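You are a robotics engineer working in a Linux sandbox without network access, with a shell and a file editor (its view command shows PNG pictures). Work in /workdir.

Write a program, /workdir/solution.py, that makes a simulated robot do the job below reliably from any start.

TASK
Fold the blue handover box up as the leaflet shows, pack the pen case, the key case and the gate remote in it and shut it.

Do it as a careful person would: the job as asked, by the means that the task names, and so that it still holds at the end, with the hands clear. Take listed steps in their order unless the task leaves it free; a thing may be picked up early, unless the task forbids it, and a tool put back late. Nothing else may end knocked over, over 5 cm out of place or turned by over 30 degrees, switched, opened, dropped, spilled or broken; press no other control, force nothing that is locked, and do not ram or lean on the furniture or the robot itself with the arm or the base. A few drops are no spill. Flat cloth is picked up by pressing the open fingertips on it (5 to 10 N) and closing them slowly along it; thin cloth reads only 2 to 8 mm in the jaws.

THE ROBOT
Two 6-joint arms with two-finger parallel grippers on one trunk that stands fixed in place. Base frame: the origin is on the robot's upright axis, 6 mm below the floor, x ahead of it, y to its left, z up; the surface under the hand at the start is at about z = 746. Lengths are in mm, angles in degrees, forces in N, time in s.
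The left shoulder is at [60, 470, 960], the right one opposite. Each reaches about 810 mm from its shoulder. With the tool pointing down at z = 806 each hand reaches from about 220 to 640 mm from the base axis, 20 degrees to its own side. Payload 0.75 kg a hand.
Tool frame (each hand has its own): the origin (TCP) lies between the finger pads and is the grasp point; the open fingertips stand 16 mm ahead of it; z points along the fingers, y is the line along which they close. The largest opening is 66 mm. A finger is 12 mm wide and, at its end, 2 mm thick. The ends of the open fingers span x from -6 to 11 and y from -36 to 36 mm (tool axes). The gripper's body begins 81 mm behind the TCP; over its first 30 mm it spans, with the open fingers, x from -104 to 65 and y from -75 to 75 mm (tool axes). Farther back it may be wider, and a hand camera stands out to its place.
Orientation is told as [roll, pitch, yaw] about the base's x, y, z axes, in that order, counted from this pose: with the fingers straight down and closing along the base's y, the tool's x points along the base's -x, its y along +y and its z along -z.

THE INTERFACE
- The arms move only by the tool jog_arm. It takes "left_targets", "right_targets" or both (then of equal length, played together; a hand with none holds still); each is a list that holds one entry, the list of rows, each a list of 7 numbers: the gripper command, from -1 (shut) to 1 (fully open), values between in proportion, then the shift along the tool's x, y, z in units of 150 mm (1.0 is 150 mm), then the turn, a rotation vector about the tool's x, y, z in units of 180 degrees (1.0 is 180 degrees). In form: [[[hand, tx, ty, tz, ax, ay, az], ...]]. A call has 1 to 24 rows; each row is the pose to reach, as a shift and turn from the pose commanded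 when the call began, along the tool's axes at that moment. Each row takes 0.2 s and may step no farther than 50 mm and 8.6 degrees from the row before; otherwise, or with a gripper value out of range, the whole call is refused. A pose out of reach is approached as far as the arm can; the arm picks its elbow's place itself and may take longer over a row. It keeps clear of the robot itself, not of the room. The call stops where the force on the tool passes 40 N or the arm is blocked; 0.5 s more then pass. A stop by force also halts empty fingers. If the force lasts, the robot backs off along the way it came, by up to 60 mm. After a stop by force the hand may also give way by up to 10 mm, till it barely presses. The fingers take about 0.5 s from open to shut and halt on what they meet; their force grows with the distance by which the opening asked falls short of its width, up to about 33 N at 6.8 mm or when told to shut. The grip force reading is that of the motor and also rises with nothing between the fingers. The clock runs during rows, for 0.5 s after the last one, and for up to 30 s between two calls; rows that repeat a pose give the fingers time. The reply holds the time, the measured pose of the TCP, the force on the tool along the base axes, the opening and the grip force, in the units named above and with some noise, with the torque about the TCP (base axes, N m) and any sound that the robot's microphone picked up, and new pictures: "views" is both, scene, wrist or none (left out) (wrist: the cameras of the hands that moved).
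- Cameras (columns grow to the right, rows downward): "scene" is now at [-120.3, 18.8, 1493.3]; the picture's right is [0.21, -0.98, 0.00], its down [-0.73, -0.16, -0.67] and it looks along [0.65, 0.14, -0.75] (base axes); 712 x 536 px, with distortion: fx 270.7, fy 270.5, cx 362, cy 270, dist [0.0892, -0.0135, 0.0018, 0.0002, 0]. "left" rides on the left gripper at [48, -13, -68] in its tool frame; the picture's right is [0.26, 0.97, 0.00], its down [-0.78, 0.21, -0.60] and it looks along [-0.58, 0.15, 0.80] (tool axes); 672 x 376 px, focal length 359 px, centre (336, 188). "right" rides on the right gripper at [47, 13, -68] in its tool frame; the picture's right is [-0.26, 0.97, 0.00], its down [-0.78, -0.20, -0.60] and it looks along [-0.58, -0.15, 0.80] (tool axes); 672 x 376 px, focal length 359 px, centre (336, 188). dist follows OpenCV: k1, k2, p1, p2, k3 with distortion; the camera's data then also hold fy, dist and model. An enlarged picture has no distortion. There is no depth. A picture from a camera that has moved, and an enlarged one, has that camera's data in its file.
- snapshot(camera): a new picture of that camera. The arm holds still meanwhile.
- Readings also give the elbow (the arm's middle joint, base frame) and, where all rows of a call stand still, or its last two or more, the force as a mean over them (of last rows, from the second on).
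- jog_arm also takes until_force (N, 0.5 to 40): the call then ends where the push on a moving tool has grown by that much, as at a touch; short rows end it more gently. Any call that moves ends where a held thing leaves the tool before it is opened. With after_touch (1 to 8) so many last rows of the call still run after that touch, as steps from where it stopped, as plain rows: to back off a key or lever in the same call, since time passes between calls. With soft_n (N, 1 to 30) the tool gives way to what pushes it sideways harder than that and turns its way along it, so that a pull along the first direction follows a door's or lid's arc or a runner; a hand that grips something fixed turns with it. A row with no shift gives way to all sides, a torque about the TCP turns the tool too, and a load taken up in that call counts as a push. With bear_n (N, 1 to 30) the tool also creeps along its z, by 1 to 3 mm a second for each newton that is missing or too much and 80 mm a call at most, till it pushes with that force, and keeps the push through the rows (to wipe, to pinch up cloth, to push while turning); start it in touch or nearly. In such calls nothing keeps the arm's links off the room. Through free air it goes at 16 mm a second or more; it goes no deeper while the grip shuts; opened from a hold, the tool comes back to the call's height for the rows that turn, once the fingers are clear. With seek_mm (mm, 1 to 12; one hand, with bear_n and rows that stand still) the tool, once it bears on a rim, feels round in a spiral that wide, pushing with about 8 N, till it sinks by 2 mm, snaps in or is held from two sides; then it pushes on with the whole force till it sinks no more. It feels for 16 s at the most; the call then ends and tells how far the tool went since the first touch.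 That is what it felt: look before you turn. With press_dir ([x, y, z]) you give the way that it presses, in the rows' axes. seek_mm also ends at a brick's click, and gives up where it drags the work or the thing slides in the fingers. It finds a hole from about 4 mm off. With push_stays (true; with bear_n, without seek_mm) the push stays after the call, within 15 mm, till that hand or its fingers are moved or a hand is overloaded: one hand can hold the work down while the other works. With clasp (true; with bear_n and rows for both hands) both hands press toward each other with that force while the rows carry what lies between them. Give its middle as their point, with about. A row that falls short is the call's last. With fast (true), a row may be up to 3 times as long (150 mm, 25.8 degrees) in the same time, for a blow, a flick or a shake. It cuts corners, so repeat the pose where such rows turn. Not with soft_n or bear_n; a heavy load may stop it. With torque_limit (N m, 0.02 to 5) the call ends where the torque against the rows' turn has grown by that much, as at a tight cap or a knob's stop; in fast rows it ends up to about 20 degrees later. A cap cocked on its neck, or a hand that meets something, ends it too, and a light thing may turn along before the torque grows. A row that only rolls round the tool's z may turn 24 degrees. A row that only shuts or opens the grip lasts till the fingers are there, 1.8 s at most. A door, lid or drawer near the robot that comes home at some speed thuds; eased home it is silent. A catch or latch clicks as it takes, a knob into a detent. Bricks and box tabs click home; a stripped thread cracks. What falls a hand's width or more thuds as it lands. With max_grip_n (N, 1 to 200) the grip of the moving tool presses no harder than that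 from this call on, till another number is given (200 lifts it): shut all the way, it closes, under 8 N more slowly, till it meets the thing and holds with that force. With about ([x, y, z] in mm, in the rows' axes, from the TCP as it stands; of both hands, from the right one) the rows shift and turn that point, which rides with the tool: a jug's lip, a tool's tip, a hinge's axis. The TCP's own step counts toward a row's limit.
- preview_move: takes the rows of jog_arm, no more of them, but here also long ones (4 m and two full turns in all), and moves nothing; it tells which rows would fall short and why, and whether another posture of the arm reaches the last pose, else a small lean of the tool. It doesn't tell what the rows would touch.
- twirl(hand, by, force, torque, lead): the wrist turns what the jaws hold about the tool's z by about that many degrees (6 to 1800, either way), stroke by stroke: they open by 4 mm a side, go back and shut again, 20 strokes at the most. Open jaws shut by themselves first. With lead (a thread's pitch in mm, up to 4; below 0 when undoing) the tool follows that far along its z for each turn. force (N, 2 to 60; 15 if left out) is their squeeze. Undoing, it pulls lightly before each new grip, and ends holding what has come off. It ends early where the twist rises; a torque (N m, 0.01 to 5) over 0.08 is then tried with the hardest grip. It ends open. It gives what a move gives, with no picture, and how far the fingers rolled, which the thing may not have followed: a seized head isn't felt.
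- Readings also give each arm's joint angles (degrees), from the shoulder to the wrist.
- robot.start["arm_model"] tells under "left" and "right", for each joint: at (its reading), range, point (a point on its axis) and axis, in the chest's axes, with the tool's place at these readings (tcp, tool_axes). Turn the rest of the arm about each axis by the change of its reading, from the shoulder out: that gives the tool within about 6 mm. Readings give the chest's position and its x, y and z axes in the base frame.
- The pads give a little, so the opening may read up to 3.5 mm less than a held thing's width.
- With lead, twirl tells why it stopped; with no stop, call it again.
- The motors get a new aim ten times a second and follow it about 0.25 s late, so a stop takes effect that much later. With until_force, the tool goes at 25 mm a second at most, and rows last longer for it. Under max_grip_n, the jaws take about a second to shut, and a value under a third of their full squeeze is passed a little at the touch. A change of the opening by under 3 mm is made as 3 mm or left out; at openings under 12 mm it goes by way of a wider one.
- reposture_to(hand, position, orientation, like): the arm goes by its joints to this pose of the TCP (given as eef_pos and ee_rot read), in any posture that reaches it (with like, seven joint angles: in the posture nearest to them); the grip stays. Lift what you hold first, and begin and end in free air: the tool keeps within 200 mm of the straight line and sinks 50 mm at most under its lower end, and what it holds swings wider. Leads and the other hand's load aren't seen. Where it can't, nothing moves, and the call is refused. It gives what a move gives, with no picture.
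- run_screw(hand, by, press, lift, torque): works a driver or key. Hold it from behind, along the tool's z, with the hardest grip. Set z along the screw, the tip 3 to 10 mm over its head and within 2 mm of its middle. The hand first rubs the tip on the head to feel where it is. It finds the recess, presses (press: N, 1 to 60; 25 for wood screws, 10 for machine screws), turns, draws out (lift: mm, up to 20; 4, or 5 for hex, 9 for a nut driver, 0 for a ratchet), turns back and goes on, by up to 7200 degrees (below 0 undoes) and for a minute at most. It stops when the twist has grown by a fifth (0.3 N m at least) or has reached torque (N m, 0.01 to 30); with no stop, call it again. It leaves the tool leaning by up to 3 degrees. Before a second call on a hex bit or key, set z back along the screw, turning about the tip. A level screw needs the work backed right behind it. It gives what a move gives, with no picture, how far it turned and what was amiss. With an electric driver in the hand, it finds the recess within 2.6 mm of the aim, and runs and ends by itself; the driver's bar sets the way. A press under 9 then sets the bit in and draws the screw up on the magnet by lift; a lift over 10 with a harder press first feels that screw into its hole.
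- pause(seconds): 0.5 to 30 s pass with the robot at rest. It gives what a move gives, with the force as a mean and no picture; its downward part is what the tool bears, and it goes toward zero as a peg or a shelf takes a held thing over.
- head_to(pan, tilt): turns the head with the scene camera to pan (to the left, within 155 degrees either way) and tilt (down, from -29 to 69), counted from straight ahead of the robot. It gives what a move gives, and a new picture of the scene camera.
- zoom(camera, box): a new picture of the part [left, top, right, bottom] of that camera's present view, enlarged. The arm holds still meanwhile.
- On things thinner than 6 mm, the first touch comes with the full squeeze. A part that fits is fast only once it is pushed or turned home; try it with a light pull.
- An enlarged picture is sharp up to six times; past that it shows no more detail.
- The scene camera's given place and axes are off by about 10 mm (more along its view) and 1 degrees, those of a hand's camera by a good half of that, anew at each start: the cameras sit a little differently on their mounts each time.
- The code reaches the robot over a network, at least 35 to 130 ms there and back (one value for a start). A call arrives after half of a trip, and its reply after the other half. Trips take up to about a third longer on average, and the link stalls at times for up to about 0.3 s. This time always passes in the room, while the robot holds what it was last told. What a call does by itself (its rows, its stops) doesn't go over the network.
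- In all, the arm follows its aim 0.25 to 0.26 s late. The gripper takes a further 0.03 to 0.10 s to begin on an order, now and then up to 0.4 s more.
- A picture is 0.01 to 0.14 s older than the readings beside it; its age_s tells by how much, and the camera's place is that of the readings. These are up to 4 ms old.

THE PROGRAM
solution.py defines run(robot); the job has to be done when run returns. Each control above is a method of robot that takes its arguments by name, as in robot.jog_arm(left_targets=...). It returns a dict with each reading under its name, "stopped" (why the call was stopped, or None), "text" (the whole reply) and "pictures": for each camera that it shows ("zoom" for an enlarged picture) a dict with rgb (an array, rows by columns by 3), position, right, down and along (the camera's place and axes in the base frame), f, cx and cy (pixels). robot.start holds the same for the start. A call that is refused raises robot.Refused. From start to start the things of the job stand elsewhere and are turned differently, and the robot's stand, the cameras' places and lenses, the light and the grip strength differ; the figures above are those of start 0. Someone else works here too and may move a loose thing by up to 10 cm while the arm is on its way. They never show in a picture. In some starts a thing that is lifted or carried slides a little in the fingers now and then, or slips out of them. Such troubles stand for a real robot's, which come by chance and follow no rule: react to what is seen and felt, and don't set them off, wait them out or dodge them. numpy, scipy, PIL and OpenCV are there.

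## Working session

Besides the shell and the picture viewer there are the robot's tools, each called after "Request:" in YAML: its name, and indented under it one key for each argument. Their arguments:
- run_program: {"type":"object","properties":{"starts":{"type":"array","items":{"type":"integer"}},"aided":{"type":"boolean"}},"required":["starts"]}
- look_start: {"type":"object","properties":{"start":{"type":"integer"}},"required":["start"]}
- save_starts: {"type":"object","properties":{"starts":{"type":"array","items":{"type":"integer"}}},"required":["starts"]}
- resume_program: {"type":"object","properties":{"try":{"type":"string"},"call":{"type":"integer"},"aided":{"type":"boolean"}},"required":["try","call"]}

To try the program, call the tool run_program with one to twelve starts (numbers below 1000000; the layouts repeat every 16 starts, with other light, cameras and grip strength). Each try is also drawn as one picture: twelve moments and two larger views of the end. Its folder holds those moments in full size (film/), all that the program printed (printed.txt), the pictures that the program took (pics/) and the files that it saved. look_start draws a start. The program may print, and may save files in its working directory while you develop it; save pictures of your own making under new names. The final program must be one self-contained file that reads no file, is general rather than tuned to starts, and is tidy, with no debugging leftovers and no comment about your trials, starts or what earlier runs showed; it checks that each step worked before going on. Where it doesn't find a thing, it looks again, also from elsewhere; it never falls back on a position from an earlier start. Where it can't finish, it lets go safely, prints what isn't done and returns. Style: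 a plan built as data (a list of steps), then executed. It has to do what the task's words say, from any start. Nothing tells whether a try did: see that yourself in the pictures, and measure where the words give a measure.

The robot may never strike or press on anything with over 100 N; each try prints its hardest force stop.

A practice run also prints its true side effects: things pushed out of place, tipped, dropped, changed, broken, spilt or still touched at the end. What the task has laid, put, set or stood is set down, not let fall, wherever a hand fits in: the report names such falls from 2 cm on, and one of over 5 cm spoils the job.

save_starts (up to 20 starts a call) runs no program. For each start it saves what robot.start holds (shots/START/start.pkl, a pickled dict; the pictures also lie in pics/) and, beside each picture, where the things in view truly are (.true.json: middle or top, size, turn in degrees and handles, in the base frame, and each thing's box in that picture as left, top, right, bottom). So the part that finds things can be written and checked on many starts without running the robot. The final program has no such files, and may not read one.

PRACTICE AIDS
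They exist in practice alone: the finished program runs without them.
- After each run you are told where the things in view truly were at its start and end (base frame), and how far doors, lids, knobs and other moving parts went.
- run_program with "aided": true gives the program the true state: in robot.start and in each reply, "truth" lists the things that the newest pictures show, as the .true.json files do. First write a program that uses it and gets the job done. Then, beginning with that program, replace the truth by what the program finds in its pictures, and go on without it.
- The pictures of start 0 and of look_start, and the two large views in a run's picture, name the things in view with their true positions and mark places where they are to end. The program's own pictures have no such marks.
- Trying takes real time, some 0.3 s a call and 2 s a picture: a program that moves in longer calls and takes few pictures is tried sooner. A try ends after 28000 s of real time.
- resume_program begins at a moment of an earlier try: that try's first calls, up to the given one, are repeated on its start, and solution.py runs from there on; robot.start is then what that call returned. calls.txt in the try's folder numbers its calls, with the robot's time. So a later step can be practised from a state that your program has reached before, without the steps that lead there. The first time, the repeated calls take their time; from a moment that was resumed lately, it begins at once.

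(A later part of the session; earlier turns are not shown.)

```bash
cd /workdir && cat src/d_vision.py src/f_fold.py
```

```text
# ---------------------------------------------------------------- seeing

def camera_pose(picture):
    return pose(squared(np.stack([picture["right"], picture["down"], picture["along"]], axis=1)), picture["position"])


class View:
    """A picture with the pose of its camera."""

    def __init__(self, picture, T):
        self.picture, self.T = picture, T
        self.rgb = picture["rgb"].astype(np.float32)
        self.light = self.rgb.max(axis=2)
        tint = self.rgb[..., 2] - self.rgb[..., 0]
        card = tint > np.maximum(18, 0.3 * self.light)
        self.blue = np.clip(tint / np.median(np.append(tint[card], 60)), -1, 1.2).astype(np.float32)
        hue = tint / (self.rgb[..., 2] + self.rgb[..., 0] + 20)
        self.card = (hue / np.median(np.append(hue[card], 0.38))).astype(np.float32)
        self.hidden = np.zeros(hue.shape, np.float32)

    def hide(self, solids):
        """Leave out what these convex solids cover."""
        for corners in solids:
            hull = cv2.convexHull(np.clip(self.project(corners), -9999, 9999).astype(np.int32))
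            cv2.fillConvexPoly(self.hidden, hull, 1)
        self.hidden = cv2.dilate(self.hidden, np.ones((int(self.picture["f"] / 70),) * 2))

    def project(self, points):
        p = self.picture
        local = apply(inverse(self.T), points)
        xy = local[..., :2] / np.maximum(local[..., 2:], 1.0)
        if "dist" in p:
            r2 = np.minimum((xy ** 2).sum(-1, keepdims=True), 3)
            xy = xy * (1 + p["dist"][0] * r2 + p["dist"][1] * r2 ** 2)
        return xy * (p["f"], p.get("fy", p["f"])) + (p["cx"] - 0.5, p["cy"] - 0.5)

    def sample(self, image, pixels, outside=np.nan):
        pixels = np.clip(pixels, -99, 9999).astype(np.float32)
        return cv2.remap(image, pixels[..., 0], pixels[..., 1], cv2.INTER_LINEAR, borderValue=outside)

    def from_above(self, image, corner, shape, cell):
        """The image laid on the level plane through corner; rows run along y, columns along x."""
        rows, columns = np.indices(shape)
        return self.sample(image, self.project(corner + cell * (columns[..., None] * X + rows[..., None] * Y)), 0)

    def slopes(self, points, normals):
        """Pixels along the image normals for each millimetre that the points move."""
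        here = self.project(points)
        return np.stack([((self.project(points + 0.1 * axis) - here) * normals).sum(1) * 10 for axis in (X, Y, Z)], axis=1)

    def colours(self, white):
        """Hue (degrees from red), saturation and brightness, with the light's colour taken out."""
        hue, saturation, brightness = cv2.split(cv2.cvtColor(cv2.GaussianBlur(self.rgb, (0, 0), 0.8) / white, cv2.COLOR_RGB2HSV))
        return wrap(hue), saturation, brightness


def twist_columns(slopes, points, frame):
    """Change of each edge's place for a shift (mm) and turn (degrees) of the points in this frame."""
    turning = np.radians(np.cross(points - frame[:3, 3], slopes))
    return np.hstack([slopes @ frame[:3, :3], turning @ frame[:3, :3]])


def robust_step(J, misses, scale, drift, doubt):
    """Gauss-Newton step that discounts outliers and pulls back toward the first guess."""
    step, prior = np.zeros(J.shape[1]), 1 / np.square(doubt)
    for spread in (3, 2, 1.4, 1, 1):
        weights = 1 / (1 + ((misses - J @ step) / (scale * spread)) ** 2) ** 2 / (2 * scale) ** 2
        H = J.T @ (J * weights[:, None])
        step = np.linalg.solve(H + np.diag(prior), J.T @ (weights * misses) - prior * drift)
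    return step, H


def finger_edges(view, reach):
    """Outline points of the open fingers, their image normals, and how far off the picture shows them."""
    points, normals = [], []
    for finger in (1, -1):
        corners = (FINGER[:8] + Y * OPEN / 2) * (1, finger, 1)
        pixels = view.project(corners)
        hull = cv2.convexHull(pixels.astype(np.float32), returnPoints=False)[:, 0]
        for a, b in zip(hull, np.roll(hull, -1)):
            if min(a, b) < 4:
                run = pixels[b] - pixels[a]
                count = 1 + int(norm(run) / 4)
                points += [corners[a] + (corners[b] - corners[a]) * (k + 0.5) / count for k in range(count)]
                normals += [unit(vec(run[1], -run[0]))] * count
    points, normals = np.array(points), np.array(normals)
    offsets = np.arange(-reach - 3, reach + 3.1, 0.5)
    light = view.sample(view.light, view.project(points)[:, None] + normals[:, None] * offsets[:, None], 0)
    root = np.sqrt(np.minimum(light, 100))
    rise = np.where(root[:, :-10] < 7.5, root[:, 10:] - root[:, :-10], 0)
    window = rise.argmax(1)[:, None] + np.arange(10)
    weights = np.maximum(np.take_along_axis(np.diff(light), window, axis=1), 1e-3) ** 2
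    misses = (weights * (offsets[window] + 0.25)).sum(1) / weights.sum(1)
    found = rise.max(1) > 2.5
    return points[found], normals[found], misses[found]


def fit_mount(views, mount):
    """True pose of a hand camera in the tool frame, from how the open fingers look."""
    drift = np.zeros(6)
    for reach in (70, 50, 30, 15, 8, 4, 3):
        rows, misses = [], []
        for view in views:
            view.T = inverse(small_pose(drift)) @ mount
            points, normals, miss = finger_edges(view, reach)
            rows.append(twist_columns(view.slopes(points, normals), points, np.eye(4)))
            misses.append(miss)
        drift += robust_step(np.vstack(rows), np.concatenate(misses), reach / 4, drift, vec(6, 6, 6, 0.15, 0.15, 0.15))[0]
    return inverse(small_pose(drift)) @ mount


def outline_fit(view, votes, solids, centre, span, cell, yaws, ring):
    """Slide and turn the outline of convex solids over a picture's votes, laid on the level plane through centre.

    Returns how well the votes inside it and in a ring round it agree, from -1 to 1, and the pose."""
    sight = (view.T[:3, 3] - centre) / (view.T[2, 3] - centre[2])
    corners = np.vstack(solids)
    half, count = 2 + int(((np.hypot(*corners.T[:2]) + corners[:, 2] * norm(sight[:2])).max() + ring) / cell), int(span / cell)
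    votes = (votes * (1 - view.hidden)).astype(np.float32)
    chart = view.from_above(votes, centre - cell * (half + count) * (X + Y), (2 * (half + count) + 1,) * 2, cell)
    chart, fits = cv2.GaussianBlur(chart, (0, 0), 0.7), []
    for yaw in yaws:
        shape = np.zeros((2 * half + 1,) * 2, np.float32)
        for solid in solids:
            shadow = (solid @ spin(Z * yaw).T - sight * solid[:, 2:])[:, :2]
            cv2.fillConvexPoly(shape, cv2.convexHull(np.round((shadow / cell + half) * 8).astype(np.int32)), 1, shift=3)
        pattern = 2 * shape - cv2.dilate(shape, cv2.getStructuringElement(cv2.MORPH_ELLIPSE, (1 + 2 * round(ring / cell),) * 2))
        _, score, _, place = cv2.minMaxLoc(cv2.matchTemplate(chart, pattern, cv2.TM_CCORR) / np.abs(pattern).sum())
        fits.append((score, pose(spin(Z * yaw), centre + cell * vec(place[0] - count, place[1] - count, 0))))
    return max(fits, key=lambda fit: fit[0])


def find_box(view, box, span):
    """Rough pose of a box folded like this one, within span of where this one is, or None."""
    votes = np.where(view.card > 0.5, 1.0, -1.0 * (view.light > 75))
    score, T = outline_fit(view, votes, box.solids(), box.T[:3, 3], span, 5.0, range(0, 360, 3), 15)
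    return T if score > 0.5 else None


def rim_edges(view, reach):
    """Rim points of the flat blank, their image normals, and how far off the picture shows them."""
    points = EDGE_POINT[EDGE_CUT] + Z * CARD / 2
    pixels = view.project(points)
    run = unit(view.project(points + np.cross(Z, EDGE_OUT[EDGE_CUT])) - pixels)
    normals = np.stack([-run[:, 1], run[:, 0]], axis=1)
    offsets = np.arange(-reach - 6, reach + 6.1, 0.5)
    probes = pixels[:, None] + normals[:, None] * offsets[:, None]
    blue, light = view.sample(view.blue, probes), view.sample(view.light, probes)
    before, after = blue[:, 12:-13] - 0.3, blue[:, 13:-12] - 0.3
    edge = ((before >= 0) & (after < 0) & (blue[:, 6:-19] > 0.55) & (np.minimum(blue[:, 19:-6], blue[:, 25:]) < 0)
            & (np.maximum(light[:, 19:-6], light[:, 25:]) > 70))
    places = np.where(edge, offsets[12:-13] + 0.5 * before / (before - after + 1e-9), np.inf)
    misses = places[np.arange(len(points)), np.abs(places).argmin(1)]
    found = np.isfinite(misses)
    return points[found], normals[found], misses[found]


def fit_camera(view):
    """Refine view.T, a camera's pose in the flat blank's frame. Returns the fit's weight matrix, or None."""
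    for reach in (60, 50, 40, 30, 20, 12, 8, 5, 3, 3):
        points, normals, misses = rim_edges(view, reach)
        J = -twist_columns(view.slopes(points, normals), points, view.T)
        step, H = robust_step(J, misses, reach / 5, np.zeros(6), vec(12, 12, 12, 4, 4, 4))
        view.T = view.T @ small_pose(step)
    if (np.abs(misses) < 0.7).sum() < max(90, 0.75 * len(misses)):
        return None
    return np.linalg.cholesky(np.linalg.inv(np.linalg.inv(H) + np.diag([0.1] * 3 + [0.004] * 3))).T


class Edges:
    """The edges of the box at which a picture should turn from blue to something else."""

    def __init__(self, view, box, panels=range(len(NAMES))):
        chosen = np.flatnonzero(np.isin(EDGE_PANEL, list(panels)))
        panel, eye = EDGE_PANEL[chosen], view.T[:3, 3]
        frames = np.array(list(box.frames().values()))[panel]
        middle = np.einsum("nij,nj->ni", frames[:, :3, :3], EDGE_POINT[chosen]) + frames[:, :3, 3]
        out, face = np.einsum("nij,nj->ni", frames[:, :3, :3], EDGE_OUT[chosen]), frames[:, :3, 2]
        face = face * np.sign(((eye - middle) * face).sum(1, keepdims=True))
        along = np.cross(face, out)
        across = np.cross(along, unit(eye - middle))
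        length, across = np.linalg.norm(across, axis=1), unit(across)
        near, far = middle + face * CARD / 2, middle - face * CARD / 2
        hits, depths = box.cast(eye, np.vstack([near - 2.5 * across, near + 2 * across, far + 2.5 * across]) - eye)
        (inside, beside, beyond), behind = hits.reshape(3, -1), depths.reshape(3, -1) > 1
        striped = EDGE_CUT[chosen] & ((face * across).sum(1) < -0.5) & behind[1]
        backed = (inside == panel) | (striped & (inside >= 0) & behind[0])
        points, along = np.vstack([near, far]), np.vstack([along, -along])
        pixels = view.project(points)
        keep = np.append(backed & ((beside < 0) | striped), striped & (beyond >= 0) & behind[2])
        keep &= view.sample(view.hidden, pixels[None], 1)[0] < 0.1
        self.view, self.points, self.pixels = view, points[keep], pixels[keep]
        self.panel, self.length = np.tile(panel, 2)[keep], np.tile(length, 2)[keep]
        run = (view.project(points + along) - pixels)[keep]
        self.normals = unit(np.stack([-run[:, 1], run[:, 0]], axis=1))

    def crossings(self, reach):
        """For each pixel step along the normals, the offset at which the blue ends there, or infinity."""
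        offsets = np.arange(-reach - 2, reach + 1.1)
        if not len(self.points):
            return np.zeros((0, 2 * reach + 1))
        card = self.view.sample(self.view.card, self.pixels[:, None] + self.normals[:, None] * offsets[:, None]) - 0.4
        before, after = card[:, 2:-1], card[:, 3:]
        return np.where((before >= 0) & (after < 0) & (card[:, :-3] > 0.1), offsets[2:-1] + before / (before - after + 1e-9), np.inf)

    def misses(self, reach):
        places = self.crossings(reach)
        return places[np.arange(len(places)), np.abs(places).argmin(1)]

    def score(self, slack):
        """Length of edge that is where it should be, less a part of the length that is not."""
        return float(self.length @ (np.exp(-(self.misses(int(2 * slack)) / slack) ** 2) - 0.3))

    def agree(self, least):
        """Whether most of the edges, and this many samples of them, are where they should be."""
        return (np.abs(self.misses(3)) < 1.8).sum() >= max(least, 0.5 * len(self.points))


def slid(view, box, panels):
    """The box shifted and turned on the table to where these panels fit best."""
    edges, reach = Edges(view, box, panels), 70
    near = cv2.distanceTransform(np.isinf(edges.crossings(reach)).astype(np.uint8).reshape(1, -1), cv2.DIST_L1, 3)
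    if near is None:
        return box
    votes = np.pad(np.exp(-(near.reshape(len(edges.points), -1) / 3) ** 2), ((0, 0), (1, 1)))
    J = twist_columns(view.slopes(edges.points, edges.normals), edges.points, box.T)[:, [0, 1, 5]]
    moves = np.mgrid[-27:28:3, -27:28:3, -10:11].reshape(3, -1).T
    places = np.clip(np.round(J @ moves.T) + reach + 1, 0, 2 * reach + 2).astype(int)
    x, y, yaw = moves[(edges.length @ np.take_along_axis(votes, places, axis=1)).argmax()]
    return Box(box.T @ pose(spin(Z * yaw), (x, y, 0)), box.folds)


def refined(view, box, panels, doubts, reaches):
    """Fit the box's place and its creases to the edges of these panels; doubts tell how far each crease may give."""
    drift = np.zeros(2 + len(NAMES))
    for reach in reaches:
        edges, frames = Edges(view, box, panels), box.frames()
        misses, slopes = edges.misses(reach), view.slopes(edges.points, edges.normals)
        columns = list(twist_columns(slopes, edges.points, box.T)[:, [0, 1, 5]].T)
        for name in NAMES[1:]:
            turning = twist_columns(slopes, edges.points, frames[name] @ shift(vec(*PANELS[name][1], 0)))[:, 3:]
            columns.append(turning @ PANELS[name][2] * np.isin(edges.panel, carried_by(name)))
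        found = np.isfinite(misses)
        step = robust_step(np.transpose(columns)[found], misses[found], max(0.7, reach / 5), drift, np.append((10, 10, 4), doubts))[0]
        drift += step
        box = Box(box.T @ pose(spin(Z * step[2]), (*step[:2], 0)), {name: box.folds[name] + turn for name, turn in zip(NAMES[1:], step[3:])})
    return box


def track(view, box, loose):
    """The box as the picture shows it.

    loose gives a range of angles for each crease that was worked on; untouched and locked creases stay as they are."""
    def settled(open_names):
        return set(range(len(NAMES))).difference(*map(carried_by, open_names))

    waiting = [name for name in NAMES if name in loose]
    firm = {name: angle for name, angle in box.folds.items() if angle in (0, 90) and name not in loose}
    doubts = [1e-9 if name in firm else 6.0 if name in loose else 1.5 for name in NAMES[1:]]
    box = refined(view, slid(view, box, settled(waiting)), settled(waiting), doubts, (8, 5, 3))
    while waiting:
        name = waiting.pop(0)
        panels = settled(waiting).intersection(carried_by(name))
        choices = [box.folded({name: angle}) for angle in np.arange(loose[name][0], loose[name][1] + 1, 3.0)]
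        box = max(choices, key=lambda choice: Edges(view, choice, panels).score(4))
        box = refined(view, box, settled(waiting), doubts, (8, 4))
    return refined(view, box, settled(()), doubts, (4, 3)).folded(firm)


# ---------------------------------------------------------------- folding

PRESS = 29.0


class Stance:
    """A way to hold the hand over a crease, with the jaws across it.

    The frame has x from the crease toward its parent panel, y along the crease and z up."""

    def __init__(self, frame, pitch=0.0, inner=1, twist=0.0):
        self.frame, self.pitch, self.inner, self.twist = frame, pitch, inner, twist

    def pose(self, x, z, roll, opening):
        """Tool pose with the inner fingertip at x, z and the hand rolled over toward the parent panel."""
        R = spin(Y * roll) @ spin(X * (self.pitch + self.twist * roll)) @ tool_axes(-Z, X * self.inner)
        low_corner = 5 * R[:, 0] * np.sign(np.round(R[2, 0], 2))
        return self.frame @ tool_at(vec(x, 0, z + 1.7 * max(0.0, sin(roll))) + low_corner, R, self.inner, opening)

    def path(self, *keys, drag=0.0):
        """Goals through keys of (x, z, roll, opening, press), close enough to follow in straight lines."""
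        goals, way = [], self.frame[:3, :3] @ vec(drag, 0, -1)
        for a, b in zip(keys, keys[1:]):
            count = 1 + int(np.abs(np.subtract(b, a)).max() / 3.01)
            goals += [Goal(self.pose(*key[:4]), key[3], way * key[4], self.inner) for key in np.linspace(a, b, count + 1)[1:]]
        return goals

    def tip(self, arm):
        return apply(inverse(self.frame), arm.tip(self.inner))

    def roll(self, arm):
        closing = self.frame[:3, :3].T @ arm.tool[:3, 1] * self.inner
        return heading(vec(closing[0], -closing[2]))


def crease_frame(box, name, along=0.0):
    """Frame on the inner face of the parent panel at this panel's crease."""
    parent, point, axis, _ = PANELS[name]
    return box.frames()[parent] @ pose(np.stack([np.cross(axis, Z), axis, Z], axis=1), vec(*point, CARD / 2) + np.abs(axis) * along)


def squeezing(goals, opening):
    """The same goals with the jaws told to close further than the card lets them."""
    for goal in goals:
        goal.opening = opening
    return goals


def straddle(cell, arm, stance, x, dip, wide, height=8):
    """Set the inner fingertip down on the parent panel, with the other finger beyond the panel's edge."""
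    above = stance.pose(x, height, dip, wide)
    if norm(pose_vector(inverse(above) @ arm.target)) < 25 and not arm.astray:
        arm.move(above, wide)
    else:
        arm.swing(above, wide, cell.table + 90)
    arm.settle(1.5)
    arm.follow(stance.path((x, height, dip, wide, 0), (x, 4, dip, wide, 0), (x, 2, dip, wide, 0), (x, 0, dip, wide, 0), (x, 0, dip, wide, 18)))
    stance.frame = stance.frame @ shift(Z * np.clip(stance.tip(arm)[2], -3, 3))
    note(cell, f'pressed {stance.roll(arm):.1f}', arm, stance.inner)  #DEV


def pinch_up(cell, arm, stance, span, flat, roll, turn, wait):
    """Press the parent panel with one finger, pinch the panel's edge with the other and roll it up."""
    x, dip = min(5.0, (OPEN - span) * 0.4), -115 / span * flat
    wide = min(OPEN, span + x + 8)
    straddle(cell, arm, stance, x, dip, wide)
    N=lambda t:note(cell, f'{t} {stance.roll(arm):.1f}', arm, stance.inner)  #DEV
    dip += np.clip(dip - stance.roll(arm), -1, 2)
    arm.follow(stance.path((x, 0, dip, wide, 18), (x, 0, dip, wide, PRESS))
               + squeezing(stance.path((x, 0, dip, wide, PRESS), (x, 0, dip, span + x, PRESS)), span - 3.5), max_grip_n=15)
    N('pinched')  #DEV
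    arm.follow(squeezing(stance.path((x, 0, dip, arm.opening, PRESS), (x, 0, roll, arm.opening, PRESS - roll / 6), drag=0.12), arm.grip), turn=turn)
    arm.hold(wait)
    N('held')  #DEV
    arm.follow(stance.path((x, 0, roll, arm.opening, 20), (x, 0, roll, arm.opening, 8), (x, 0, roll - 9, wide, 2), (x, 3, 0, wide, 0), (x, 8, 0, wide, 0)))


def crease_over(cell, arm, stance, x, start, wide, tight, roll=46):
    """With the inner fingertip on the parent panel, close the jaws on the raised panel and bend it past upright."""
    straddle(cell, arm, stance, x, start, wide)
    arm.follow(stance.path((x, 0, start, wide, 15), (x, 0, start, tight, 15)), max_grip_n=200)
    note(cell, 'shut', arm, stance.inner)  #DEV
    arm.follow(stance.path((x, 0, start, tight, 15), (x, 0, roll, tight, 10)), turn=2.5)
    arm.hold(9)
    note(cell, f'over {stance.roll(arm):.1f}', arm, stance.inner, 's')  #DEV
    arm.follow(stance.path((x, 0, roll, tight, 10), (x, 0, 0, tight + x, 3), (x, 0, -3, tight + x + 18, 0), (x + 4, 12, -3, tight + x + 22, 0)))
    arm.move(shift(Z * 60) @ arm.target, pace=12)


def roomiest(arm, choices, poses_of):
    """The choice whose poses leave the joints most room, and then lie nearest."""
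    def merit(choice):
        poses = poses_of(choice)
        return min(20, *(arm.margin(T) for T in poses)) - 0.01 * np.abs(arm.solve(poses[0]) - arm.aim).sum()

    return max(choices, key=merit)


def sweep_ear(cell, arm, name, most):
    """Stand one finger on the floor, and close and turn the jaws so that the other one brings the ear to it."""
    rest, card, others = cell.box.folds[name], cell.box.raised_points(), cell.box.raised_points([name])
    hinge = vec(name[1] * SIDE_X, PANELS[name][1][1], CARD / 2)
    along, inward = -Y * np.sign(hinge[1]), -X * name[1]

    def stance(angle, end, radius, finger):
        closing, anchor = along * sin(angle) + inward * cos(angle), hinge + radius * (inward * sin(end) - along * cos(end))
        return Stance(cell.box.T @ pose(np.stack([closing, np.cross(Z, closing), Z], axis=1), anchor), inner=finger)

    def merit(plan):
        start, end, radius, finger = plan
        poses = [stance(angle, *plan[1:]).pose(0, 0, 4, OPEN) for angle in (start, end)]
        from_hinge = radius * cos(end - rest) + OPEN * sin(start - rest)
        room = min(7, arm.clearance(card, poses[0], OPEN)) + min(0, arm.clearance(others, poses[1] @ shift(Y * finger * 31.5), 3)) / 8
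        return (min(end, rest + 95) + 12 * room + 2 * min(15, *map(arm.margin, poses))
                - 3 * max(0, abs(from_hinge - 30) - 12) + 0.3 * radius - 0.01 * np.abs(arm.solve(poses[0]) - arm.aim).sum())

    start, *plan = max(itertools.product(rest + np.arange(0, 30, 7), range(most, 69, -10), (40, 45, 50), (1, -1)), key=merit)
    first = stance(start, *plan)
    print('ear plan', start, plan, arm.clearance(card, first.pose(0, 0, 4, OPEN), OPEN))  #DEV
    straddle(cell, arm, first, 0, 4, OPEN, height=62)
    hinge[2] = apply(inverse(cell.box.T), first.frame[:3, 3])[2]
    sweep = [(stance(angle, *plan).pose(0, 0, 4, wide), wide) for angle, wide in np.linspace((start, OPEN), (plan[0], 3), 19)]
    arm.follow([Goal(T, wide, -Z * 18, first.inner) for T, wide in sweep], max_grip_n=200)
    arm.hold(8)
    note(cell, 'swept', arm, first.inner)  #DEV
    arm.follow([Goal(T, wide, -Z * 8, first.inner) for T, wide in sweep[::-1][:15]], turn=6)
    arm.move(shift(Z * 65) @ arm.target, pace=12)


def stroke(cell, arm, stance, x, keys, wait=8):
    """With the inner fingertip pressed on the parent panel, go through keys of (roll, opening) and back."""
    straddle(cell, arm, stance, x, *keys[0], height=55)
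    arm.follow(stance.path(*[(x, 0, *key, 18) for key in keys]), turn=2.5, max_grip_n=200)
    arm.hold(wait)
    note(cell, f'over {stance.roll(arm):.1f}', arm, stance.inner)  #DEV
    arm.follow(stance.path(*[(x, 0, *key, 6) for key in keys[::-1]], (x, 3, *keys[0], 0)))
    arm.move(shift(Z * 65) @ arm.target, pace=12)
```

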